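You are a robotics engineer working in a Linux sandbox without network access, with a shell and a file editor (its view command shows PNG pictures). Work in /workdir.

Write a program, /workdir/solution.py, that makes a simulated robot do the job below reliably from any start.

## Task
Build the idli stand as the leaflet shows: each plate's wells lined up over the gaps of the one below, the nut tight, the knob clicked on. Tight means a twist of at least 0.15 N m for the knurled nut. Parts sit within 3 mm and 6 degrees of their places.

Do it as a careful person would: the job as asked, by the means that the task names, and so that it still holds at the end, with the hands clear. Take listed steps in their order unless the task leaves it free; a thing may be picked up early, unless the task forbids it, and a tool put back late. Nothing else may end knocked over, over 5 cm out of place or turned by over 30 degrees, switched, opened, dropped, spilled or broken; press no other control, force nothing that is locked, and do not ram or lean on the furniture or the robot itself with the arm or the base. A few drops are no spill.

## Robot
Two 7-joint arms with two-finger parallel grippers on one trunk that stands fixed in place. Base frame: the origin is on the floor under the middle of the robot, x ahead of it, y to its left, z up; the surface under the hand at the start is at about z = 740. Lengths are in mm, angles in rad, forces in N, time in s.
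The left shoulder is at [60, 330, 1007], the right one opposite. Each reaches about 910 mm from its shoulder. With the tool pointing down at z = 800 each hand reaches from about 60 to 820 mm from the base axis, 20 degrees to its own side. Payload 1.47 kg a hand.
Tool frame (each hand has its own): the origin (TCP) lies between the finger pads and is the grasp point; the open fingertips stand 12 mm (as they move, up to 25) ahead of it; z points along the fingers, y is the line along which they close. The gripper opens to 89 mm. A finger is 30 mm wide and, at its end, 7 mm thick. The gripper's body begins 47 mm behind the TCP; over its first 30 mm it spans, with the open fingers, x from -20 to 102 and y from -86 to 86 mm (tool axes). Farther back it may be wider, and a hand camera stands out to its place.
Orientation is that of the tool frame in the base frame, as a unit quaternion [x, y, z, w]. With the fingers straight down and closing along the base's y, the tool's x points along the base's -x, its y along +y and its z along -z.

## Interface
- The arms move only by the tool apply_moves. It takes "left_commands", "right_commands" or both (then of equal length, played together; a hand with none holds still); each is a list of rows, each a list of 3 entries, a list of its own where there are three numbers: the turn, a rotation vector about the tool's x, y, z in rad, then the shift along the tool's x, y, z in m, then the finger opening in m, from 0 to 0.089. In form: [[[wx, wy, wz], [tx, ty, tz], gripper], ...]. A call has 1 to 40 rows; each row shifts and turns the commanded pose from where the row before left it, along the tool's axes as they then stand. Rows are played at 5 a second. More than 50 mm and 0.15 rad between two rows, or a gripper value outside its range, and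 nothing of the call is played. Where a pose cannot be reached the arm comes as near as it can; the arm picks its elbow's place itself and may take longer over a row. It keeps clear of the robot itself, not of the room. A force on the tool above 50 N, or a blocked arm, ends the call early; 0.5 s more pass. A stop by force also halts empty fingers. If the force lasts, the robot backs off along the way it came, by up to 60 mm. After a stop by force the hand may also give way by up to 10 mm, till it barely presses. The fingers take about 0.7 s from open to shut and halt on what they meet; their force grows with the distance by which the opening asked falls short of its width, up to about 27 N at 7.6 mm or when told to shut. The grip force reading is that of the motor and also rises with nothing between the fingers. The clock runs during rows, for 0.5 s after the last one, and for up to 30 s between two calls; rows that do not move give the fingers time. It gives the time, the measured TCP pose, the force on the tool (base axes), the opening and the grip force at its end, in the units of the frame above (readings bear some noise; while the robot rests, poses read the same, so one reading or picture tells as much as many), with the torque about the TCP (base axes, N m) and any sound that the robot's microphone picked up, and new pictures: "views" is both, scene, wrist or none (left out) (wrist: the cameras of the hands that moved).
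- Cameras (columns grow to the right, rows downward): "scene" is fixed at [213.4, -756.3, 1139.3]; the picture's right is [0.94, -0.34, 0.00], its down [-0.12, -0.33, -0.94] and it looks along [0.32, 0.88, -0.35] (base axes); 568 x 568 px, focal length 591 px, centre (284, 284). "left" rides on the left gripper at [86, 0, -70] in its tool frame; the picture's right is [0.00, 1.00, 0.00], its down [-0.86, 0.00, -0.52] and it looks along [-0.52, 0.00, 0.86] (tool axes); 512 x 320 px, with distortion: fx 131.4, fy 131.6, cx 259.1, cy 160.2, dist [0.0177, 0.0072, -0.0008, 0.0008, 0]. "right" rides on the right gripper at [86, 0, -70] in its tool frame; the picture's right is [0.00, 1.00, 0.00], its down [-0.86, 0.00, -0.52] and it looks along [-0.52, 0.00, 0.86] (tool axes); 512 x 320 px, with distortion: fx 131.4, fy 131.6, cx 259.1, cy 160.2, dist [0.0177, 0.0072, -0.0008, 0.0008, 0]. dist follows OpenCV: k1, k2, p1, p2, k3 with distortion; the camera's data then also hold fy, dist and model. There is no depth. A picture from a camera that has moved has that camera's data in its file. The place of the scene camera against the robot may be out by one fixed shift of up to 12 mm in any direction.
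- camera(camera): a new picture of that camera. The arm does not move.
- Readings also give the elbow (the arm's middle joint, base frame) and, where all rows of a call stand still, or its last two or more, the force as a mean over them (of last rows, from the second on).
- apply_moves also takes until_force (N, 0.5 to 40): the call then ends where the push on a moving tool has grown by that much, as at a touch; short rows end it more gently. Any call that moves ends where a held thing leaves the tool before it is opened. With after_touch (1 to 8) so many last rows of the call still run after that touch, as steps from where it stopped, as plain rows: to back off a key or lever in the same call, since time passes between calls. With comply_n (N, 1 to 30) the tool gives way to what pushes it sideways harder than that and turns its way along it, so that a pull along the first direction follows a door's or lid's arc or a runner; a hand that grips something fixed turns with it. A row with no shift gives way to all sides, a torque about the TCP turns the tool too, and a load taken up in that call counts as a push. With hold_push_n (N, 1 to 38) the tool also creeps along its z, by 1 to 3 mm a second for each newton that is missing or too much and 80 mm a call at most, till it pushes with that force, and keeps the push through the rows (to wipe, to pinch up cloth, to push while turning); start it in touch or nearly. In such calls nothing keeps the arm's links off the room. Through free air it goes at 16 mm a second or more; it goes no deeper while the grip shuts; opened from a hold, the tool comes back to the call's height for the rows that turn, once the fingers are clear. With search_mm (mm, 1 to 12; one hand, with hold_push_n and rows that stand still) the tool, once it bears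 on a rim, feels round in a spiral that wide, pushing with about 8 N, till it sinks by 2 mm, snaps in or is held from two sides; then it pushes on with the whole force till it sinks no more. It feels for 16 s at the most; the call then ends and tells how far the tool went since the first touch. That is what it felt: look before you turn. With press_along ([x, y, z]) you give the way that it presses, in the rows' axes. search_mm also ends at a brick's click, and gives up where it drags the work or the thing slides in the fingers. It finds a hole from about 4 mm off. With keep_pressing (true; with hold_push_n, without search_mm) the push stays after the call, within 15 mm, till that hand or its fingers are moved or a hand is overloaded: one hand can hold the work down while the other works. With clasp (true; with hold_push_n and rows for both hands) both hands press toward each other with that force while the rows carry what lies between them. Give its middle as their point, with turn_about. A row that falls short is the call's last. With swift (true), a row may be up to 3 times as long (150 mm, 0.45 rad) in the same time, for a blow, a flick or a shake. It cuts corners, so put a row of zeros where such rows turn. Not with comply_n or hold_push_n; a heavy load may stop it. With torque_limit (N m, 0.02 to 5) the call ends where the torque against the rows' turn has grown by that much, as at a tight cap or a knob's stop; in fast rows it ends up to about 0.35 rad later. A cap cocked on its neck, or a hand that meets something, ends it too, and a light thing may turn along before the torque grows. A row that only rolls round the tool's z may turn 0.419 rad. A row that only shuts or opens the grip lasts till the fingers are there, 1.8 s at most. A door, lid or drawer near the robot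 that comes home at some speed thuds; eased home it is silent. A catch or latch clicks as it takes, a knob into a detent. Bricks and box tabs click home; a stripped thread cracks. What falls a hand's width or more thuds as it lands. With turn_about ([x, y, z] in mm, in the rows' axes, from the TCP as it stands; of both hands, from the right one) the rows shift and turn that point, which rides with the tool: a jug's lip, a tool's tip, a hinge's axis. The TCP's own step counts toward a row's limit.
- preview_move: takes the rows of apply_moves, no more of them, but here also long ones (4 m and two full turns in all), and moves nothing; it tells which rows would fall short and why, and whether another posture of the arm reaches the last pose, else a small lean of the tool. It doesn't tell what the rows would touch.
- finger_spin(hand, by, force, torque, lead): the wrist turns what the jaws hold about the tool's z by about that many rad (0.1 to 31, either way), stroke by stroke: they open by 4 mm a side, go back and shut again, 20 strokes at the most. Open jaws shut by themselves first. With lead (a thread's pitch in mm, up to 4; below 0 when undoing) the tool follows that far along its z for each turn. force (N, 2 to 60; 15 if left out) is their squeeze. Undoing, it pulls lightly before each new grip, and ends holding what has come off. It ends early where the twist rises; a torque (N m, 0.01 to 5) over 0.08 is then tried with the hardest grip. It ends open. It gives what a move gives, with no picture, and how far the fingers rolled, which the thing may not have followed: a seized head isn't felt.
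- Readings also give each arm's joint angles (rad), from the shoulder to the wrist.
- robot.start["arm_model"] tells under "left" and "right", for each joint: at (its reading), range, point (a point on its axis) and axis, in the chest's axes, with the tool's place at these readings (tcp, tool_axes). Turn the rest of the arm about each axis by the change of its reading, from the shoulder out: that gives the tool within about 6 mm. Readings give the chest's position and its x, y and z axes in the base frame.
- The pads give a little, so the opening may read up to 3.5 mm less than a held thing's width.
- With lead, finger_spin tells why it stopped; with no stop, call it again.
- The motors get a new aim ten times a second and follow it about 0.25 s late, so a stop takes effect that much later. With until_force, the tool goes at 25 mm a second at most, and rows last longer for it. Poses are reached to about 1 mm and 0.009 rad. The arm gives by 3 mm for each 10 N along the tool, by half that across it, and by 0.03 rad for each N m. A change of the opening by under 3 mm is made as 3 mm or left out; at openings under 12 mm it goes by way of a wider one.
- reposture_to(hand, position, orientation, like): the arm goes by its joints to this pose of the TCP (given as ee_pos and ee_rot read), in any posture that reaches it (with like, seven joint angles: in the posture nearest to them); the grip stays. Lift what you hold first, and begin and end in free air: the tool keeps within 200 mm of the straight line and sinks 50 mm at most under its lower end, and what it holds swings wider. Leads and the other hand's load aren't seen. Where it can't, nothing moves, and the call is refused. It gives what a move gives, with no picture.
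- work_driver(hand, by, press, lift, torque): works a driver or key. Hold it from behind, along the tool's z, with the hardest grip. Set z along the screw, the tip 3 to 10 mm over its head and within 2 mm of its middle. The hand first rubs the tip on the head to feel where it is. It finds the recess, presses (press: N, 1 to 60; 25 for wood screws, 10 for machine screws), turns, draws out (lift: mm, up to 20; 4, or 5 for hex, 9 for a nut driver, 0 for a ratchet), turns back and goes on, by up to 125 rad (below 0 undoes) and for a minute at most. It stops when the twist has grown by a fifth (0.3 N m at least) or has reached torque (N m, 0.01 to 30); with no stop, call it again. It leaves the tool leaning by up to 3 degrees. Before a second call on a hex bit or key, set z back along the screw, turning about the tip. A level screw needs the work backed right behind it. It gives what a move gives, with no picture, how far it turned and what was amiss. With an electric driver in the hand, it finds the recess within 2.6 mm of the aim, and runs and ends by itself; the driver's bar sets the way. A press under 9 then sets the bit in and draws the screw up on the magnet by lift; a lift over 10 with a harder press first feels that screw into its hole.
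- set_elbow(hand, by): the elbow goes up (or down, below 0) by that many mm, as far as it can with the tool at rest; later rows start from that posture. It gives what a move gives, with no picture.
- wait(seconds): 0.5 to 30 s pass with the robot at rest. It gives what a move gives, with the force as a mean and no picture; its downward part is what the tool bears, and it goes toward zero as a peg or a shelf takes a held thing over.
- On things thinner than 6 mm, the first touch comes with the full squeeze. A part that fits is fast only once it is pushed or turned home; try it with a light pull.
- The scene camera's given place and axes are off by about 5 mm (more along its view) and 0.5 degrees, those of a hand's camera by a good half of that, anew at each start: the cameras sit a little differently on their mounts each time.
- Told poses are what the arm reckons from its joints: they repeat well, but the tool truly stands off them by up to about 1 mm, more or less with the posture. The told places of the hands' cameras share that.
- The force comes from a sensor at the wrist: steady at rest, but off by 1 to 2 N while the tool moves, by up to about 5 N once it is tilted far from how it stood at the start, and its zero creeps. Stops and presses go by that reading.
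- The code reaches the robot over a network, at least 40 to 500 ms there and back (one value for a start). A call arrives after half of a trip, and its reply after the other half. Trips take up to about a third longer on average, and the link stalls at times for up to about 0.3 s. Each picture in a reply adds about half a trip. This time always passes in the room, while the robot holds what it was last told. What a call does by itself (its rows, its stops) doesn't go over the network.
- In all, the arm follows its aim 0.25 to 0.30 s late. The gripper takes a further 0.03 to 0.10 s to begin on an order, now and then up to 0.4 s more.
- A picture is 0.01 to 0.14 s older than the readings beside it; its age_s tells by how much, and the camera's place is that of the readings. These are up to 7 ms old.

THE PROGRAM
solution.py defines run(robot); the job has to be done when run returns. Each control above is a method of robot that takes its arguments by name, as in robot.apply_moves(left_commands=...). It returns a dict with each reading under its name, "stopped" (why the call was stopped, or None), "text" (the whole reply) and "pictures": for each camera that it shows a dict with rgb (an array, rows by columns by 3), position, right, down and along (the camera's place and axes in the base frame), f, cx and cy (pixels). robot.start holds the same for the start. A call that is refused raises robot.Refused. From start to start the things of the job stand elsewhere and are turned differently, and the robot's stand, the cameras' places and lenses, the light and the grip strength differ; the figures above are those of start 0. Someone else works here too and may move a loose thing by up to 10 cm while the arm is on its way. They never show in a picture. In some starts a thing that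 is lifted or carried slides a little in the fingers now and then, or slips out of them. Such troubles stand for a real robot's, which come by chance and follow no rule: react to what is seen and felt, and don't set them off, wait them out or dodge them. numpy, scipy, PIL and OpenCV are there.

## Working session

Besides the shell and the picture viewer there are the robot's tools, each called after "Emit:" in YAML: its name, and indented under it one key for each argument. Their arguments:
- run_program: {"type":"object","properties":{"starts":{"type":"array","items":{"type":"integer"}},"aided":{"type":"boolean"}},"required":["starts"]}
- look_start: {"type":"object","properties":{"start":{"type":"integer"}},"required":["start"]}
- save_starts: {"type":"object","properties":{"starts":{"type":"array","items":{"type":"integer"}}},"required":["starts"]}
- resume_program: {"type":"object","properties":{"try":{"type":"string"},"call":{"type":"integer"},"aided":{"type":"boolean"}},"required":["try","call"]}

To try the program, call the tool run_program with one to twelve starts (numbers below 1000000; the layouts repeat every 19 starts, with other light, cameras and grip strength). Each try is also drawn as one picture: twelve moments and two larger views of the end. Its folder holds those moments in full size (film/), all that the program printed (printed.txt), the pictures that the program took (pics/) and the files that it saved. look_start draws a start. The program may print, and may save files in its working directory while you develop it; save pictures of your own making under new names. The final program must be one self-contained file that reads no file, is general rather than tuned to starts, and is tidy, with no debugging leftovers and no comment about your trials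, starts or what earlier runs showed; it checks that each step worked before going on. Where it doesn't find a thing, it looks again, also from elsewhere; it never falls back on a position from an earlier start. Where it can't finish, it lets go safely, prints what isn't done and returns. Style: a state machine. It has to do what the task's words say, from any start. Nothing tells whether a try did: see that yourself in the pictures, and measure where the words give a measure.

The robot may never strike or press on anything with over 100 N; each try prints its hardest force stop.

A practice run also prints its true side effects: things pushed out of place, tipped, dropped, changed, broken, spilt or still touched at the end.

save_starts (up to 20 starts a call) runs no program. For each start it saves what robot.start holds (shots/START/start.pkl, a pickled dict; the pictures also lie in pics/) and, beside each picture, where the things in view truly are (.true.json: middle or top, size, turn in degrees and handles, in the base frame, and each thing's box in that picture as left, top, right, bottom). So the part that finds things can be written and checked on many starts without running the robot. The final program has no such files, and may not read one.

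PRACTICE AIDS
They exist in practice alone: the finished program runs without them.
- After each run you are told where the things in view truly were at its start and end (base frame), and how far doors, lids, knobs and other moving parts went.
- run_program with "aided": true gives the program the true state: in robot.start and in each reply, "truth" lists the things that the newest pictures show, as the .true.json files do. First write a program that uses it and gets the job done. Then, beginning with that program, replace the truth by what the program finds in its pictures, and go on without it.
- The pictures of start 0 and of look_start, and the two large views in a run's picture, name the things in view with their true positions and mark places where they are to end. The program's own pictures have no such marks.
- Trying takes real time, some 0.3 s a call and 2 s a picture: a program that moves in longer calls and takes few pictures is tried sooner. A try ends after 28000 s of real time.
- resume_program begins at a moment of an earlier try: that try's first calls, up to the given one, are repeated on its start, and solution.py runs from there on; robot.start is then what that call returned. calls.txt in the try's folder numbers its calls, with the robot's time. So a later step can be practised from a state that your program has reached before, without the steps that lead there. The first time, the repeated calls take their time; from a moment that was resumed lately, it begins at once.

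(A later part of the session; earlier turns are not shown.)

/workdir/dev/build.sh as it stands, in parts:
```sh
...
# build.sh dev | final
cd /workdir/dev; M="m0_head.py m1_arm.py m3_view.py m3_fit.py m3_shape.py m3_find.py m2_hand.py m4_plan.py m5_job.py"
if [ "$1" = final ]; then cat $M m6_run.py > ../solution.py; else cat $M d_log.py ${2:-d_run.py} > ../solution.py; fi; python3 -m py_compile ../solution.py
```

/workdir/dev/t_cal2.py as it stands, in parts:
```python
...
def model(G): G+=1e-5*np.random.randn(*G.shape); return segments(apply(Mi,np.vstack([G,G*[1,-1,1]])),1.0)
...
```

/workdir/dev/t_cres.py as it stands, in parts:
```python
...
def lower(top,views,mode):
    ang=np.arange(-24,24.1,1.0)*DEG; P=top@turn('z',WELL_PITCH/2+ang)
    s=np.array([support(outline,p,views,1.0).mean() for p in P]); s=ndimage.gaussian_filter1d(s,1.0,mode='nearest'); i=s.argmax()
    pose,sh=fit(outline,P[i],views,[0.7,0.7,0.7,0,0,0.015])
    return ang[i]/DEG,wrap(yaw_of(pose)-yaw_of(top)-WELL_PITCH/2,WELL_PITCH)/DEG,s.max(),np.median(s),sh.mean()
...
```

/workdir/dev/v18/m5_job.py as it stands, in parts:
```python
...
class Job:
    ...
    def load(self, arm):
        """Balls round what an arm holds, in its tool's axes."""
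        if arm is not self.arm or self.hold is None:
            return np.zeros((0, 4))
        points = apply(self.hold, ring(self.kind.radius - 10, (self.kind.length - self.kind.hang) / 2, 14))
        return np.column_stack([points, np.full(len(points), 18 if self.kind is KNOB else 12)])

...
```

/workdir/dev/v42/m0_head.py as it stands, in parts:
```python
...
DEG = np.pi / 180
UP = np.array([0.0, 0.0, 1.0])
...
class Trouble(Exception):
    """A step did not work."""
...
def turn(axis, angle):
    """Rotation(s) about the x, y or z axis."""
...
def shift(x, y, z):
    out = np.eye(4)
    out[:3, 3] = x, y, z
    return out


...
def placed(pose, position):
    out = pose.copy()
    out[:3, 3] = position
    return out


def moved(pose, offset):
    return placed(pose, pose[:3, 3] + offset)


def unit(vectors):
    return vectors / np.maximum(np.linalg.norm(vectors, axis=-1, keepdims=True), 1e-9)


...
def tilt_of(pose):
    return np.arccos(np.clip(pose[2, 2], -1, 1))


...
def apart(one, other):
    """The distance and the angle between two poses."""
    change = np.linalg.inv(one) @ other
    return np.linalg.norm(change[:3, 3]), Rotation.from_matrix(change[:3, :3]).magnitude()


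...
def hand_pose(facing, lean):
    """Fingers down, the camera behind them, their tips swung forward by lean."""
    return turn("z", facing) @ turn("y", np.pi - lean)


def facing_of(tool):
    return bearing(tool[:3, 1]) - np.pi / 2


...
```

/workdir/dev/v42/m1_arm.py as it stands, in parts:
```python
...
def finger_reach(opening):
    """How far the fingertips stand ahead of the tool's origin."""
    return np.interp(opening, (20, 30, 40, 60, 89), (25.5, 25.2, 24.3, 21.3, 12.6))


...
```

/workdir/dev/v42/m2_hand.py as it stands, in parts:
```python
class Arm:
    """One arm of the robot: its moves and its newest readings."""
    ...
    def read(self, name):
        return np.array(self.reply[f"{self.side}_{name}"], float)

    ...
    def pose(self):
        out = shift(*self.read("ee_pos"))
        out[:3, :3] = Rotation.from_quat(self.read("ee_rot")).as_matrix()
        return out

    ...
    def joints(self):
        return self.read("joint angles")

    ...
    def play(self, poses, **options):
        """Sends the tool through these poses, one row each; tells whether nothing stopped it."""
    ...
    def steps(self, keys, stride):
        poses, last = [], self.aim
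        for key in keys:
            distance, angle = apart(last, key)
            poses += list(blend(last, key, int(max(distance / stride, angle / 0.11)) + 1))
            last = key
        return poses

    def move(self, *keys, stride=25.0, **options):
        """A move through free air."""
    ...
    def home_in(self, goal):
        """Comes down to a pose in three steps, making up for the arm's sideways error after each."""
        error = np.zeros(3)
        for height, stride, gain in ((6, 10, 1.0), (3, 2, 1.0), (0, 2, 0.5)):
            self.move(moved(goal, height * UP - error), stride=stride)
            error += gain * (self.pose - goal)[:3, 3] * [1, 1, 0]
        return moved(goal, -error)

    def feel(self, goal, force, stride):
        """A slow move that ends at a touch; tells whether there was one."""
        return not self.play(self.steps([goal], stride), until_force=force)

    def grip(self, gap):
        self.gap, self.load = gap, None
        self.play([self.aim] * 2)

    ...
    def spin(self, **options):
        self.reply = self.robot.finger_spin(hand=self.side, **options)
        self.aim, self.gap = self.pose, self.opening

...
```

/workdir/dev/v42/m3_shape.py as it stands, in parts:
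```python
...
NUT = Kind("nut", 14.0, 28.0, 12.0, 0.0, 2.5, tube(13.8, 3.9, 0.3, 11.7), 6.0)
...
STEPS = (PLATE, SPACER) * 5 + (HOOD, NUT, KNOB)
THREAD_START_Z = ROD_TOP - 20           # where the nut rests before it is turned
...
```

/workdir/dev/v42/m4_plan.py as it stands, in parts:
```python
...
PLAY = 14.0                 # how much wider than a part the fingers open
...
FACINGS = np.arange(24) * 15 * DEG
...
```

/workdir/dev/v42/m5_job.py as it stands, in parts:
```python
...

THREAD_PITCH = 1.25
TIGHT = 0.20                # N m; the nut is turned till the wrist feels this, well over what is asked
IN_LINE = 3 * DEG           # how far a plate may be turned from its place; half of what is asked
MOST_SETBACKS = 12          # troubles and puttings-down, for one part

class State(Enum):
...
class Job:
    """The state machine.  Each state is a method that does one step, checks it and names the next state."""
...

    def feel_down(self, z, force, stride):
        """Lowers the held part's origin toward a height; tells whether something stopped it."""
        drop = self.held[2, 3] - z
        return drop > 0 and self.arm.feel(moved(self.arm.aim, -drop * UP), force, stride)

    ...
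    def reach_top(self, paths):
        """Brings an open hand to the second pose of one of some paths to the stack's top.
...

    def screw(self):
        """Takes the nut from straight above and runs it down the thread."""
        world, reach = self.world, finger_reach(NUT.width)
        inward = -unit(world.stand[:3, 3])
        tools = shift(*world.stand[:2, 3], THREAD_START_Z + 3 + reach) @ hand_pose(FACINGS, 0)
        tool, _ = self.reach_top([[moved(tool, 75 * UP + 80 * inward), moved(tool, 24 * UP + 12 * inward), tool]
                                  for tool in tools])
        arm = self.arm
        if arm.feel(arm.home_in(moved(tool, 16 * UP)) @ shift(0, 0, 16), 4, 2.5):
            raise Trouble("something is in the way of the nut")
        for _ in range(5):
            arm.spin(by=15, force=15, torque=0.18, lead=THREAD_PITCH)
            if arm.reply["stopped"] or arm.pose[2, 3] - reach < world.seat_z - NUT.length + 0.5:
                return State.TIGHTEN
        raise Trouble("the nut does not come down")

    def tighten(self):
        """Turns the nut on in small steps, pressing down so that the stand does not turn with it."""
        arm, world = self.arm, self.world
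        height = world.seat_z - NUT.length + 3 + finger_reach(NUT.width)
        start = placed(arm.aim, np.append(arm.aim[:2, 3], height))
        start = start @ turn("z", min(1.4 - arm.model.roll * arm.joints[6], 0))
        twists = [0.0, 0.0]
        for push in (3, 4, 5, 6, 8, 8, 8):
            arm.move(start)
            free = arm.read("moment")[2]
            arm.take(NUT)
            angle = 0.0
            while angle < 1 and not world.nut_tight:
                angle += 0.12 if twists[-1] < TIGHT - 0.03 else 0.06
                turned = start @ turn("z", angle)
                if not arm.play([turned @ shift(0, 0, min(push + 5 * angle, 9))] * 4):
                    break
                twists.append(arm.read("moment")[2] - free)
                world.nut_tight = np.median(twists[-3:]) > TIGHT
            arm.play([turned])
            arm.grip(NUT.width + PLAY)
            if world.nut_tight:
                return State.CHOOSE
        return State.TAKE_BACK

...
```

View /workdir/dev/o_nut214.png

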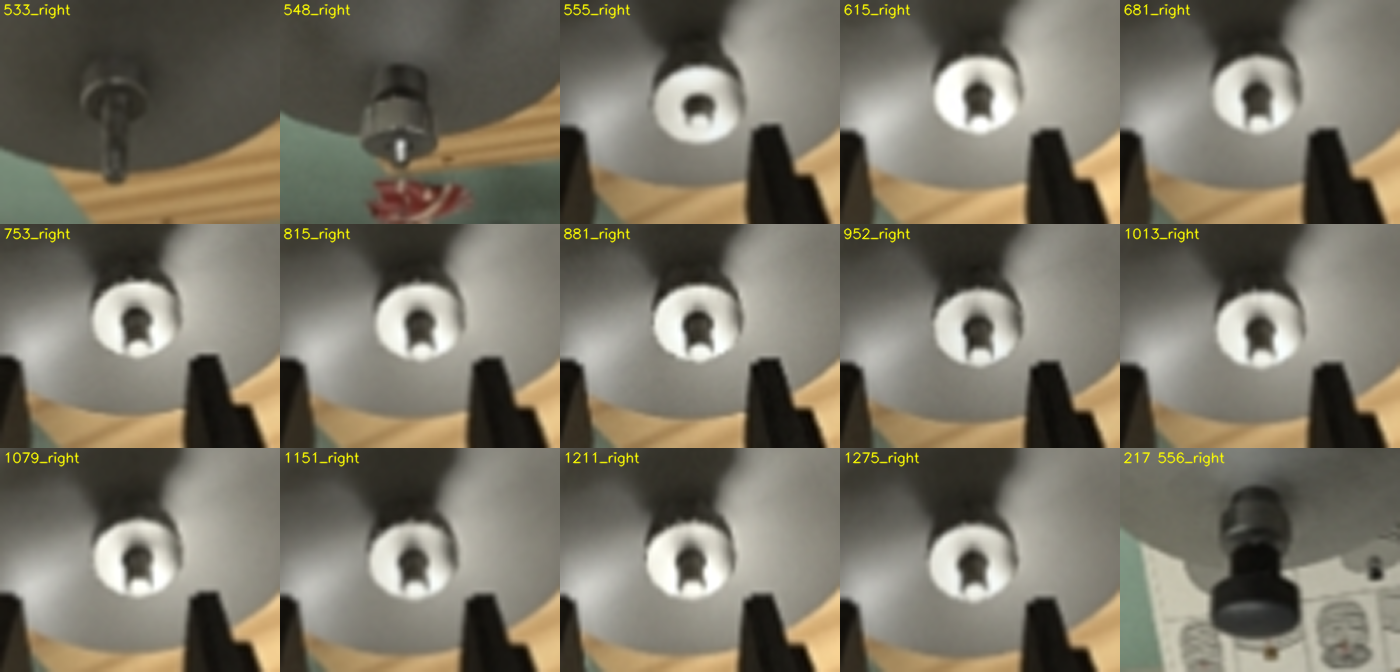

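```bash
cd /workdir/dev; cat > t_spin.py <<'E'
import sys,glob,pickle,numpy as np
np.set_printoptions(precision=2,suppress=True,linewidth=200)
for run in sys.argv[1].split(','):
  for p in sorted(glob.glob(f'/workdir/runs/{int(run):03d}_start*/log.pkl')):
    st=int(p.split('start')[1].split('/')[0])
    if len(sys.argv)>2 and st%19 not in map(int,sys.argv[2:]): continue
    L=pickle.load(open(p,'rb'))
    for i,e in enumerate(L):
        if e['name']=='finger_spin':
            h=e['kw']['hand']
            t=[l for l in e['text'].splitlines() if 'roll' in l or 'stop' in l.lower()]
            print(run,st,h[0],'%.0fs'%(e['clock']-L[i-1]['clock']),e[h+'_ee_pos'],np.array(e[h+'_joint angles']),e[h+'_opening'],str(t)[:150])
E
timeout 500 python3 t_spin.py 36,38,39,40,41,42 5 9 | head -50
```

```text
38 195 l 52s [433.8, 99.8, 928.8] [ 0.57 -0.06 -0.02  2.23 -0.01  0.97 -2.66] 41.5 ['fingers rolled: 14.992']
38 195 l 60s [433.4, 100.2, 925.8] [ 0.39 -0.07  0.15  2.24  0.01  0.95 -1.98] 41.9 ['fingers rolled: 14.992']
38 195 l 44s [434.1, 100.1, 924.2] [ 0.31 -0.06  0.24  2.24  0.02  0.95 -0.41] 41.2 ['fingers rolled: 7.034', 'stopped: the twist at the wrist rose to the torque asked for']
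42 28 l 59s [414.0, 63.5, 929.7] [ 0.38 -0.05  0.25  2.2   0.03  0.98  0.27] 41.6 ['fingers rolled: 14.992']
42 28 l 51s [413.9, 63.2, 926.7] [ 0.38 -0.04  0.26  2.2   0.02  0.99 -2.16] 42.0 ['fingers rolled: 14.992']
42 28 l 44s [413.5, 63.2, 925.1] [ 0.32 -0.04  0.32  2.21  0.03  0.97  0.57] 39.2 ['fingers rolled: 7.54', 'stopped: the twist at the wrist rose to the torque asked for']
```

```bash
cd /workdir/dev; for d in ../runs/043_start*; do echo -n "${d##*start}: "; awk '$4=="finger_spin"{printf "%.0f ", $2-p} {p=$2}' $d/calls.txt | cut -c1-60; echo; done | grep .; cat m0_head.py m1_arm.py m3_view.py m3_fit.py m3_shape.py m3_find.py m2_hand.py > ../solution.py; cat >> ../solution.py <<'E'

def run(robot):
    np.set_printoptions(precision=2,suppress=True,linewidth=200)
    arm=Arm(robot,'right'); arm.gap=42
    def show(tag):
        print(tag,arm.pose[:3,3],'tilt %.2f'%(180-tilt_of(arm.pose)/DEG),arm.joints,'open',arm.opening,'F',arm.read('wrist_force'),'M',arm.read('moment'),arm.reply.get('stopped'),arm.reply.get('heard'),
              [l for l in arm.reply['text'].splitlines() if 'roll' in l or 'short' in l or 'note' in l])
    show('at')
    print(arm.model.limits[6],arm.model.roll)
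    height=886+12-12+11+3+finger_reach(28)
    print('height',height)
    start=placed(arm.aim,np.append(arm.aim[:2,3],height))
    start=start@turn('z',min(1.4-arm.model.roll*arm.joints[6],0))
    for _ in range(2):
        poses=arm.steps([start],25); arm.play(poses+[poses[-1]]*2); show('move'); print(len(poses),apart(arm.pose,start)); arm.aim=arm.pose
    print(arm.reply['text'][:900])
E
python3 -m py_compile ../solution.py
```

```text
209: 51 60 46 
210: 52 60 47 
211: 51 59 45 
212: 51 60 50 
213: 52 60 45 
214: 52 61 31 70 37 70 58 64 75 61 68 66 60 35 55 64 60 52 59 59 
215: 52 60 44 
216: 51 59 47 
217: 52 62 47 
218: 51 60 44 
219: 52 59 46 
220: 51 59 44 
```

Emit:
resume_program:
  try: "043_start214"
  call: 506
  aided: true

```text
start 214: the program ran to its end; ended at 1225 s after 2 calls; force stops 0; side effects: none; picture: runs/044_start214/film.png
truly, at the start (base frame, mm): idli stand foot middle [433.0, 101.0, 832.0], turned -86.0 degrees; idli plate middle [355.0, 547.0, 756.0], turned 40.0 degrees; brass spacer middle [501.0, 537.0, 755.0], turned 1.0 degrees; idli plate middle [343.0, 289.0, 759.0], turned 165.0 degrees; brass spacer middle [492.0, 334.0, 755.0], turned 105.0 degrees; idli plate middle [604.0, 441.0, 756.0], turned -88.0 degrees; brass spacer middle [477.0, 237.0, 758.0], turned 111.0 degrees; idli plate middle [343.0, -69.0, 759.0], turned -170.0 degrees; brass spacer middle [485.0, -30.0, 759.0], turned 90.0 degrees; idli plate middle [343.0, -241.0, 759.0], turned 115.0 degrees; brass spacer middle [596.0, -218.0, 746.0], turned 75.0 degrees; drip hood middle [497.0, -155.0, 759.0], turned 90.0 degrees; knurled nut middle [560.0, -27.0, 755.0], turned -143.0 degrees; black lifting knob middle [545.0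, -280.0, 764.0], turned 90.0 degrees; plate board middle [420.0, 375.0, 749.0], turned -90.0 degrees; hood board middle [420.0, -155.0, 749.0], turned -90.0 degrees
truly, at the end (base frame, mm): idli stand foot middle [434.0, 101.0, 832.0], turned -88.0 degrees; idli plate middle [434.0, 102.0, 815.0], turned 72.0 degrees; brass spacer middle [434.0, 102.0, 831.0], turned -15.0 degrees; idli plate middle [434.0, 102.0, 791.0], turned 133.0 degrees; brass spacer middle [434.0, 102.0, 807.0], turned 110.0 degrees; idli plate middle [434.0, 101.0, 839.0], turned 13.0 degrees; brass spacer middle [434.0, 101.0, 855.0], turned 107.0 degrees; idli plate middle [433.0, 102.0, 767.0], turned -167.0 degrees; brass spacer middle [434.0, 101.0, 783.0], turned 83.0 degrees; idli plate middle [434.0, 102.0, 863.0], turned 73.0 degrees; brass spacer middle [434.0, 101.0, 879.0], turned 104.0 degrees; drip hood middle [434.0, 101.0, 887.0], turned 83.0 degrees; knurled nut middle [434.0, 101.0, 904.0], turned 138.0 degrees; black lifting knob middle [545.0, -280.0, 764.0], turned 90.0 degrees; idli stand leaflet middle [710.0, 80.0, 873.0], turned -96.0 degrees; hood board middle [420.0, -155.0, 749.0], turned -90.0 degrees
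at [434.7 102.5 935.5] tilt 1.06 [ 1.    0.39 -0.17  1.63  0.08  1.15  0.11] open 7.6 F [-0.4  0.3  0.3] M [ 0.02 -0.09 -0.03] the grip shut on nothing None ['fingers rolled: 4.887']
[-3.05  3.05] 1.0
height 925.26
move [434.6 102.6 925. ] tilt 1.06 [ 1.    0.39 -0.17  1.65  0.08  1.12  0.11] open 42.0 F [-0.8 -0.3  0. ] M [ 0.04 -0.11 -0.05] None None []
1 (np.float64(0.2959729717388476), 0.0018795128594469514)
move [434.6 102.7 925.1] tilt 1.06 [ 1.    0.39 -0.17  1.65  0.08  1.12  0.11] open 42.0 F [-0.4 -0.2  0.2] M [ 0.02 -0.04 -0.05] None None []
1 (np.float64(0.27495454169731415), 1.3726949079314483e-17)
clock: 1225.0
left_ee_pos: [380.1, 480.1, 1050.1]
left_ee_rot: [-0.259, 0.966, 0.001, 0.001]
left_wrist_force: [-0.3, 0.3, 0.4]
left_mean force: [-0.27, 0.2, 0.42]
left_moment: [-0.05, -0.05, -0.01]
left_opening: 41.6
left_gripper_force: 0.1
left_joint angles: [0.62, -0.677, -0.777, 2.194, -0.459, 1.477, -2.608]
left_elbow: [-43.8, 449.1, 1259.1]
right_ee_pos: [434.6, 102.7, 925.1]
right_ee_rot: [0.94, 0.342, -0.009, 0.002]
right_wrist_force: [-0.4, -0.2, 0.2]
right_mean force: [-0.67, -0.16, 0.12]
right_moment: [0.02, -0.04, -0.05]
right_opening: 42.0
right_gripper_force: 0.1
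right_joint angles: [0.998, 0.394, -0.171, 1.648, 0.079, 1.122, 0.108]
right_elbow: [154.0, -199.8, 1258.0]
right joints allow a turn about the tool's z of: [3.491, -3.316]
chest position: [0.0, -0.1, 1007.0]
chest axes: [[1.0, 0.0, 0.0], [0.0, 1.0, 0.0], [0.0, 0.0, 1.0]]
```

```bash
cd /workdir/dev; cat m0_head.py m1_arm.py m3_view.py m3_fit.py m3_shape.py m3_find.py m2_hand.py > probe_head.py; cp probe_head.py ../solution.py; cat >> ../solution.py <<'E'

def run(robot):
    np.set_printoptions(precision=2,suppress=True,linewidth=200)
    arm=Arm(robot,'right'); arm.gap=42
    print(sorted(k for k in robot.start if not k.startswith('left')))
    def show(tag):
        print(tag,'t%.0f'%arm.reply['clock'],arm.pose[:3,3],'tilt %.2f'%(180-tilt_of(arm.pose)/DEG),arm.joints,'open',arm.opening,'F',arm.read('wrist_force'),'M',arm.read('moment')[2],arm.reply.get('stopped'),arm.reply.get('heard'),
              [l for l in arm.reply['text'].splitlines() if 'roll' in l or 'short' in l or 'note' in l])
    arm.grip(42)
    arm.move(placed(arm.aim,np.append(arm.aim[:2,3],926.2))); show('at')
    arm.spin(by=-0.8,force=15,lead=-1.25); show('undo')
    arm.spin(by=-4,force=15,lead=-1.25); show('undo')
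    for by in (0.8,2.4,4,4):
        arm.spin(by=by,force=15,torque=0.18,lead=1.25); show('spin %g'%by)
E
python3 -m py_compile ../solution.py
```

```text
(no output)
```

Emit:
resume_program:
  try: "043_start214"
  call: 506
  aided: true

```text
start 214: the program ran to its end; ended at 1321 s after 8 calls; force stops 0; side effects: none; picture: runs/045_start214/film.png
truly, at the start (base frame, mm): idli stand foot middle [433.0, 101.0, 832.0], turned -86.0 degrees; idli plate middle [355.0, 547.0, 756.0], turned 40.0 degrees; brass spacer middle [501.0, 537.0, 755.0], turned 1.0 degrees; idli plate middle [343.0, 289.0, 759.0], turned 165.0 degrees; brass spacer middle [492.0, 334.0, 755.0], turned 105.0 degrees; idli plate middle [604.0, 441.0, 756.0], turned -88.0 degrees; brass spacer middle [477.0, 237.0, 758.0], turned 111.0 degrees; idli plate middle [343.0, -69.0, 759.0], turned -170.0 degrees; brass spacer middle [485.0, -30.0, 759.0], turned 90.0 degrees; idli plate middle [343.0, -241.0, 759.0], turned 115.0 degrees; brass spacer middle [596.0, -218.0, 746.0], turned 75.0 degrees; drip hood middle [497.0, -155.0, 759.0], turned 90.0 degrees; knurled nut middle [560.0, -27.0, 755.0], turned -143.0 degrees; black lifting knob middle [545.0, -280.0, 764.0], turned 90.0 degrees; plate board middle [420.0, 375.0, 749.0], turned -90.0 degrees; hood board middle [420.0, -155.0, 749.0], turned -90.0 degrees
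truly, at the end (base frame, mm): idli stand foot middle [434.0, 101.0, 832.0], turned -88.0 degrees; idli plate middle [434.0, 102.0, 815.0], turned 71.0 degrees; idli plate middle [433.0, 102.0, 791.0], turned 132.0 degrees; idli plate middle [434.0, 101.0, 839.0], turned 12.0 degrees; idli plate middle [433.0, 102.0, 767.0], turned -167.0 degrees; idli plate middle [434.0, 102.0, 863.0], turned 72.0 degrees; drip hood middle [434.0, 102.0, 886.0], turned 81.0 degrees; knurled nut middle [434.0, 101.0, 902.0], turned 155.0 degrees; black lifting knob middle [545.0, -280.0, 764.0], turned 90.0 degrees; idli stand leaflet middle [710.0, 80.0, 873.0], turned -96.0 degrees; hood board middle [420.0, -155.0, 749.0], turned -90.0 degrees; plate board middle [420.0, 375.0, 749.0], turned -90.0 degrees; red napkin middle [578.0, 676.0, 755.0], its own corners [[609.0, 710.0, 741.0], [659.0, 660.0, 741.0], [622.0, 598.0, 741.0], [486.0, 752.0, 741.0]], 32% lying open
['arm_model', 'chest axes', 'chest position', 'clock', 'fingers rolled', 'pictures', 'right_ee_pos', 'right_ee_rot', 'right_elbow', 'right_gripper_force', 'right_joint angles', 'right_mean force', 'right_moment', 'right_opening', 'right_wrist_force', 'stopped', 'strokes', 'text', 'truth']
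at t1225 [434.4 102.5 925.8] tilt 1.06 [ 1.    0.39 -0.17  1.65  0.08  1.12  0.11] open 42.0 F [-0.4  0.   0.1] M -0.04 None None []
undo t1232 [434.  102.7 925.9] tilt 1.06 [ 0.79  0.39  0.07  1.65 -0.03  1.12 -0.62] open 41.6 F [-0.5  0.4  0.4] M -0.04 None None ['fingers rolled: -0.803']
undo t1256 [434.  101.7 926.2] tilt 0.98 [ 0.61  0.4   0.29  1.65 -0.13  1.13 -1.4 ] open 41.6 F [-0.3  0.1  0. ] M -0.04 None None ['fingers rolled: -3.997']
spin 0.8 t1262 [433.9 101.6 926. ] tilt 0.80 [ 0.64  0.39  0.25  1.66 -0.1   1.12 -0.61] open 41.2 F [-0.3  0.4  0.2] M -0.05 None None ['fingers rolled: 0.803']
spin 2.4 t1270 [433.8 102.1 925.6] tilt 0.83 [0.85 0.38 0.   1.66 0.   1.12 1.72] open 41.2 F [-0.6  0.3  0.5] M -0.04 None None ['fingers rolled: 2.409']
spin 4 t1287 [434.1 102.2 925.1] tilt 0.95 [ 0.92  0.39 -0.08  1.66  0.04  1.11  2.53] open 39.2 F [-0.3  0.3  0.4] M -0.04 None None ['fingers rolled: 3.997']
spin 4 t1321 [433.4 101.9 924.8] tilt 1.06 [ 0.61  0.4   0.29  1.66 -0.12  1.12  0.2 ] open 39.2 F [-0.8  0.2  0.3] M -0.04 the twist at the wrist rose to the torque asked for None ['fingers rolled: 3.368']
```

```bash
cd /workdir/dev; cp probe_head.py ../solution.py; cat >> ../solution.py <<'E'

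def run(robot):
    np.set_printoptions(precision=2,suppress=True,linewidth=200)
    arm=Arm(robot,'right'); arm.gap=42
    def show(tag):
        print(tag,'t%.0f'%arm.reply['clock'],arm.pose[:3,3],'tilt %.2f'%(180-tilt_of(arm.pose)/DEG),arm.joints,'open',arm.opening,'F',arm.read('wrist_force'),'M',arm.read('moment')[2],arm.reply.get('stopped'),arm.reply.get('heard'),arm.reply.get('fingers rolled'),arm.reply.get('strokes'))
    print(robot.start['text'][:60],robot.start['strokes'],robot.start['stopped'])
    arm.grip(42)
    arm.move(placed(arm.aim,np.append(arm.aim[:2,3],926.2))); show('at')
    arm.spin(by=-15,force=15,lead=-1.25); show('undo')
    arm.spin(by=15,force=15,torque=0.18,lead=1.25); show('spin')
    arm.grip(42)
    arm.move(placed(arm.aim,np.append(arm.aim[:2,3],932.2))); show('high')
    for by in (2,4,6):
        arm.spin(by=by,force=15,torque=0.18,lead=1.25); show('spin %g'%by)
E
python3 -m py_compile ../solution.py
```

```text
(no output)
```

Emit:
resume_program:
  try: "043_start214"
  call: 506
  aided: true

```text
start 214: the program ran to its end; ended at 1409 s after 9 calls; force stops 0; side effects: none; picture: runs/046_start214/film.png
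truly, at the start (base frame, mm): idli stand foot middle [433.0, 101.0, 832.0], turned -86.0 degrees; idli plate middle [355.0, 547.0, 756.0], turned 40.0 degrees; brass spacer middle [501.0, 537.0, 755.0], turned 1.0 degrees; idli plate middle [343.0, 289.0, 759.0], turned 165.0 degrees; brass spacer middle [492.0, 334.0, 755.0], turned 105.0 degrees; idli plate middle [604.0, 441.0, 756.0], turned -88.0 degrees; brass spacer middle [477.0, 237.0, 758.0], turned 111.0 degrees; idli plate middle [343.0, -69.0, 759.0], turned -170.0 degrees; brass spacer middle [485.0, -30.0, 759.0], turned 90.0 degrees; idli plate middle [343.0, -241.0, 759.0], turned 115.0 degrees; brass spacer middle [596.0, -218.0, 746.0], turned 75.0 degrees; drip hood middle [497.0, -155.0, 759.0], turned 90.0 degrees; knurled nut middle [560.0, -27.0, 755.0], turned -143.0 degrees; black lifting knob middle [545.0, -280.0, 764.0], turned 90.0 degrees; plate board middle [420.0, 375.0, 749.0], turned -90.0 degrees; hood board middle [420.0, -155.0, 749.0], turned -90.0 degrees
truly, at the end (base frame, mm): idli stand foot middle [433.0, 102.0, 832.0], turned -89.0 degrees; idli plate middle [433.0, 102.0, 815.0], turned 71.0 degrees; idli plate middle [433.0, 102.0, 791.0], turned 132.0 degrees; idli plate middle [433.0, 101.0, 839.0], turned 12.0 degrees; idli plate middle [432.0, 102.0, 767.0], turned -167.0 degrees; idli plate middle [433.0, 102.0, 863.0], turned 73.0 degrees; drip hood middle [433.0, 102.0, 887.0], turned 82.0 degrees; knurled nut middle [433.0, 102.0, 904.0], turned 149.0 degrees; black lifting knob middle [545.0, -280.0, 764.0], turned 90.0 degrees; idli stand leaflet middle [710.0, 80.0, 873.0], turned -96.0 degrees; hood board middle [420.0, -155.0, 749.0], turned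 -90.0 degrees; plate board middle [420.0, 375.0, 749.0], turned -90.0 degrees; red napkin middle [578.0, 676.0, 755.0], its own corners [[609.0, 710.0, 741.0], [659.0, 660.0, 741.0], [622.0, 598.0, 741.0], [486.0, 752.0, 741.0]], 32% lying open
clock: 1222.5
left_ee_pos: [380.1, 480.2, 1050.1]
left_ee_ro 3 the grip shut on nothing
at t1225 [434.5 102.6 925.8] tilt 1.06 [ 1.    0.39 -0.17  1.65  0.08  1.12  0.11] open 42.0 F [-0.3 -0.2  0. ] M -0.03 None None None None
undo t1292 [434.3 102.2 929.4] tilt 1.13 [ 0.41  0.44  0.54  1.64 -0.24  1.16 -2.11] open 42.0 F [-0.4  0.2  0.1] M -0.03 None None -14.992 6
spin t1344 [433.4 101.9 927. ] tilt 1.79 [ 0.61  0.41  0.29  1.63 -0.12  1.15  0.26] open 39.2 F [-0.3  0.   0.1] M -0.03 None None 14.992 6
high t1346 [433.5 102.  932.2] tilt 1.79 [ 0.61  0.41  0.29  1.62 -0.12  1.17  0.26] open 42.0 F [-0.7  0.   0.2] M -0.04 None None None None
spin 2 t1354 [433.  102.1 936.7] tilt 1.95 [ 0.84  0.39  0.02  1.61 -0.01  1.17  2.19] open 14.0 F [-0.9  0.2  0.4] M -0.04 None None 2.007 2
spin 4 t1379 [433.1 101.7 936.4] tilt 1.84 [ 0.56  0.41  0.35  1.62 -0.14  1.18 -0.02] open 14.0 F [-0.8 -0.1 -0.2] M -0.03 None None 3.997 3
spin 6 t1409 [433.1 102.6 936.3] tilt 2.09 [ 0.53  0.42  0.4   1.6  -0.17  1.19 -0.28] open 14.0 F [-0.6  0.   0.6] M -0.05 None None 6.004 4
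```

```bash
cd /workdir/dev; python3 - <<'E'
import sys; sys.path.insert(0,'.')
from ed import *
f='m5_job.py'
s=open(f).read()
a=s.index('    def screw(self):'); b=s.index('        twists = [0.0, 0.0]')
new='''    def screw(self):
        """Takes the nut from straight above and runs it down the thread, setting the hand anew after each spin."""
        stand = self.world.stand[:3, 3]
        inward = -unit(stand)
        tool, _ = self.reach_top([[moved(tool, 82 * UP + 80 * inward), moved(tool, 31 * UP + 12 * inward), tool]
                                  for tool in shift(*stand + NUT_TOOL_Z * UP) @ hand_pose(FACINGS, 0)])
        arm, rolled = self.arm, 0.0
        tool = arm.home_in(moved(tool, 23 * UP)) @ shift(0, 0, 23)
        for _ in range(6):
            if arm.feel(tool, 4, 2.5):
                raise Trouble("something is in the way of the nut")
            arm.spin(by=15, force=15, torque=0.18, lead=THREAD_PITCH)
            if arm.opening > NUT.width:
                rolled += arm.reply["fingers rolled"]
                if arm.reply["stopped"] or rolled > THREAD_ANGLE:
                    return State.TIGHTEN
            arm.grip(NUT.width + PLAY)
            tool = self.nut_tool()
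        raise Trouble("the nut does not come down")

    def tighten(self):
        """Turns the nut on in small steps, pressing down so that the stand does not turn with it."""
        arm, world = self.arm, self.world
        start = self.nut_tool() @ turn("z", min(1.4 - arm.model.roll * arm.joints[6], 0))
'''
s=s[:a]+new+s[b:]
s=s.replace('''    def feel_down(self, z, force, stride):''','''    def nut_tool(self):
        """The upright pose that keeps the fingers where they are round the nut, at the height for turning it."""
        x, y = (self.arm.aim @ shift(0, 0, finger_reach(NUT.width) - 6))[:2, 3]
        return shift(x, y, NUT_TOOL_Z) @ hand_pose(facing_of(self.arm.aim), 0)

    def feel_down(self, z, force, stride):''')
s=s.replace('''THREAD_PITCH = 1.25
''','''THREAD_PITCH = 1.25
THREAD_ANGLE = 55.0         # more than the nut needs to run down
NUT_TOOL_Z = THREAD_START_Z - 4 + finger_reach(NUT.width)       # the fingers cover the nut anywhere on the thread
''')
open(f,'w').write(s)
E
./build.sh final; cp ../solution.py final_new.py; awk 'length>120' ../solution.py; cat m0_head.py m1_arm.py m3_view.py m3_fit.py m3_shape.py m3_find.py m2_hand.py m4_plan.py m5_job.py > ../solution.py; cat >> ../solution.py <<'E'

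def run(robot):
    np.set_printoptions(precision=2,suppress=True,linewidth=200)
    job=Job(robot); arm=job.arms[1]; job.arm=arm
    spin=Arm.spin
    def sp(arm,**kw):
        z=arm.pose[2,3]; spin(arm,**kw)
        print('spin t%.0f from %.1f'%(arm.reply['clock'],z),arm.side,arm.pose[:3,3],'tilt %.2f'%(180-tilt_of(arm.pose)/DEG),arm.joints,'open',arm.opening,arm.reply.get('stopped'),arm.reply.get('fingers rolled'),arm.reply.get('strokes'))
    Arm.spin=sp
    print(NUT_TOOL_Z)
    arm.grip(42); arm.move(job.nut_tool())
    for by in (-15,-13):
        arm.spin(by=by,force=15,lead=-1.25); arm.grip(42); arm.move(job.nut_tool())
    job.world.stack=list(STEPS[:12]); job.world.stand=shift(434,101,0); arm.gap=job.arms[0].gap=89
    job.run()
E
python3 -m py_compile ../solution.py
```

```text
(no output)
```

Emit:
resume_program:
  try: "043_start214"
  call: 506
  aided: true

```text
start 214: the program crashed; ended at 1356 s after 8 calls; force stops 0; side effects: none; picture: runs/047_start214/film.png
truly, at the start (base frame, mm): idli stand foot middle [433.0, 101.0, 832.0], turned -86.0 degrees; idli plate middle [355.0, 547.0, 756.0], turned 40.0 degrees; brass spacer middle [501.0, 537.0, 755.0], turned 1.0 degrees; idli plate middle [343.0, 289.0, 759.0], turned 165.0 degrees; brass spacer middle [492.0, 334.0, 755.0], turned 105.0 degrees; idli plate middle [604.0, 441.0, 756.0], turned -88.0 degrees; brass spacer middle [477.0, 237.0, 758.0], turned 111.0 degrees; idli plate middle [343.0, -69.0, 759.0], turned -170.0 degrees; brass spacer middle [485.0, -30.0, 759.0], turned 90.0 degrees; idli plate middle [343.0, -241.0, 759.0], turned 115.0 degrees; brass spacer middle [596.0, -218.0, 746.0], turned 75.0 degrees; drip hood middle [497.0,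 -155.0, 759.0], turned 90.0 degrees; knurled nut middle [560.0, -27.0, 755.0], turned -143.0 degrees; black lifting knob middle [545.0, -280.0, 764.0], turned 90.0 degrees; plate board middle [420.0, 375.0, 749.0], turned -90.0 degrees; hood board middle [420.0, -155.0, 749.0], turned -90.0 degrees
truly, at the end (base frame, mm): idli stand foot middle [433.0, 101.0, 832.0], turned -88.0 degrees; idli plate middle [434.0, 102.0, 815.0], turned 72.0 degrees; idli plate middle [433.0, 102.0, 791.0], turned 133.0 degrees; idli plate middle [433.0, 101.0, 839.0], turned 13.0 degrees; idli plate middle [433.0, 102.0, 767.0], turned -167.0 degrees; idli plate middle [433.0, 102.0, 863.0], turned 73.0 degrees; drip hood middle [434.0, 102.0, 887.0], turned 83.0 degrees; knurled nut middle [433.0, 101.0, 909.0], turned -57.0 degrees; black lifting knob middle [545.0, -280.0, 764.0], turned 90.0 degrees; idli stand leaflet middle [710.0, 80.0, 873.0], turned -96.0 degrees; hood board middle [420.0, -155.0, 749.0], turned -90.0 degrees; plate board middle [420.0, 375.0, 749.0], turned -90.0 degrees; red napkin middle [578.0, 676.0, 755.0], its own corners [[609.0, 710.0, 741.0], [659.0, 660.0, 741.0], [622.0, 598.0, 741.0], [486.0, 752.0, 741.0]], 32% lying open
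925.26
spin t1291 from 924.6 right [433.8 102.1 927.8] tilt 0.36 [ 0.41  0.42  0.54  1.66 -0.24  1.13 -2.11] open 41.6 None -14.992 6
spin t1354 from 925.6 right [433.  101.9 928.9] tilt 0.36 [ 0.25  0.47  0.74  1.66 -0.35  1.15 -2.48] open 41.6 None -13.003 5
Traceback (most recent call last):
  File "solution.py", line 2348, in run
    job.run()
    ~~~~~~~^^
  File "solution.py", line 1777, in run
    self.state = getattr(self, self.state.name.lower())()
                 ~~~~~~~~~~~~~~~~~~~~~~~~~~~~~~~~~~~~~~^^
  File "solution.py", line 1970, in survey
    own, out = [arm.view()] if first and arm.reply is self.robot.start else [], SIDES[arm.side]
                ~~~~~~~~^^
  File "solution.py", line 907, in view
    picture = self.reply["pictures"][self.side]
              ~~~~~~~~~~~~~~~~~~~~~~^^^^^^^^^^^
KeyError: 'left'
```

```bash
cd /workdir/dev; sed -i 's/^    job.run()$/    job.arms[0].reply=dict(robot.start); job.run()/' ../solution.py; tail -3 ../solution.py
```

```text
        arm.spin(by=by,force=15,lead=-1.25); arm.grip(42); arm.move(job.nut_tool())
    job.world.stack=list(STEPS[:12]); job.world.stand=shift(434,101,0); arm.gap=job.arms[0].gap=89
    job.arms[0].reply=dict(robot.start); job.run()
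```

Emit:
resume_program:
  try: "043_start214"
  call: 506
  aided: true

```text
start 214: the program ran to its end; ended at 1683 s after 118 calls; force stops 0; side effects: none; picture: runs/048_start214/film.png
truly, at the start (base frame, mm): idli stand foot middle [433.0, 101.0, 832.0], turned -86.0 degrees; idli plate middle [355.0, 547.0, 756.0], turned 40.0 degrees; brass spacer middle [501.0, 537.0, 755.0], turned 1.0 degrees; idli plate middle [343.0, 289.0, 759.0], turned 165.0 degrees; brass spacer middle [492.0, 334.0, 755.0], turned 105.0 degrees; idli plate middle [604.0, 441.0, 756.0], turned -88.0 degrees; brass spacer middle [477.0, 237.0, 758.0], turned 111.0 degrees; idli plate middle [343.0, -69.0, 759.0], turned -170.0 degrees; brass spacer middle [485.0, -30.0, 759.0], turned 90.0 degrees; idli plate middle [343.0, -241.0, 759.0], turned 115.0 degrees; brass spacer middle [596.0, -218.0, 746.0], turned 75.0 degrees; drip hood middle [497.0, -155.0, 759.0], turned 90.0 degrees; knurled nut middle [560.0, -27.0, 755.0], turned -143.0 degrees; black lifting knob middle [545.0, -280.0, 764.0], turned 90.0 degrees; plate board middle [420.0, 375.0, 749.0], turned -90.0 degrees; hood board middle [420.0, -155.0, 749.0], turned -90.0 degrees
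truly, at the end (base frame, mm): idli stand foot middle [434.0, 103.0, 832.0], turned -95.0 degrees; idli plate middle [435.0, 103.0, 815.0], turned 63.0 degrees; idli plate middle [434.0, 103.0, 791.0], turned 125.0 degrees; idli plate middle [434.0, 102.0, 838.0], turned 3.0 degrees; idli plate middle [433.0, 103.0, 767.0], turned -174.0 degrees; idli plate middle [434.0, 103.0, 862.0], turned 63.0 degrees; drip hood middle [434.0, 103.0, 886.0], turned 72.0 degrees; knurled nut middle [434.0, 103.0, 902.0], turned 82.0 degrees; black lifting knob middle [434.0, 103.0, 928.0], turned 90.0 degrees; plate board middle [420.0, 375.0, 749.0], turned -90.0 degrees; folded orange t-shirt middle [435.0, -695.0, 771.0], turned -89.0 degrees; folded white t-shirt middle [445.0, -691.0, 750.0], turned -91.0 degrees; red napkin middle [578.0, 676.0, 755.0], its own corners [[609.0, 710.0, 741.0], [659.0, 660.0, 741.0], [622.0, 598.0, 741.0], [486.0, 752.0, 741.0]], 32% lying open; hood board middle [420.0, -155.0, 749.0], turned -90.0 degrees
925.26
spin t1291 from 924.6 right [433.8 102.1 927.8] tilt 0.36 [ 0.41  0.42  0.54  1.66 -0.24  1.13 -2.11] open 41.6 None -14.992 6
spin t1354 from 925.6 right [433.  101.9 928.9] tilt 0.36 [ 0.25  0.47  0.74  1.66 -0.35  1.15 -2.48] open 41.6 None -13.003 5
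spin t1487 from 925.0 right [433.5 101.8 924.5] tilt 0.47 [ 1.14  0.39 -0.34  1.67  0.15  1.1   2.15] open 39.2 None 14.992 6
spin t1549 from 925.8 right [433.1 102.  925.8] tilt 0.32 [ 1.08  0.39 -0.26  1.67  0.11  1.11  1.48] open 39.2 None 14.992 6
spin t1580 from 924.8 right [433.3 101.9 923.6] tilt 0.11 [ 1.16  0.4  -0.36  1.68  0.15  1.1   1.96] open 39.6 the twist at the wrist rose to the torque asked for 3.578 4
The idli stand is built.
```

```bash
cd /workdir/dev; ./build.sh final; cmp ../solution.py final_new.py && echo same; mkdir -p v49; cp m*.py d_run.py d_log.py v49/; tail -5 ../solution.py; awk 'length>120' ../solution.py
```

```text
same
        print("Not done: " + ", ".join(missing) if missing else "The idli stand is built.")


def run(robot):
    Job(robot).run()
```

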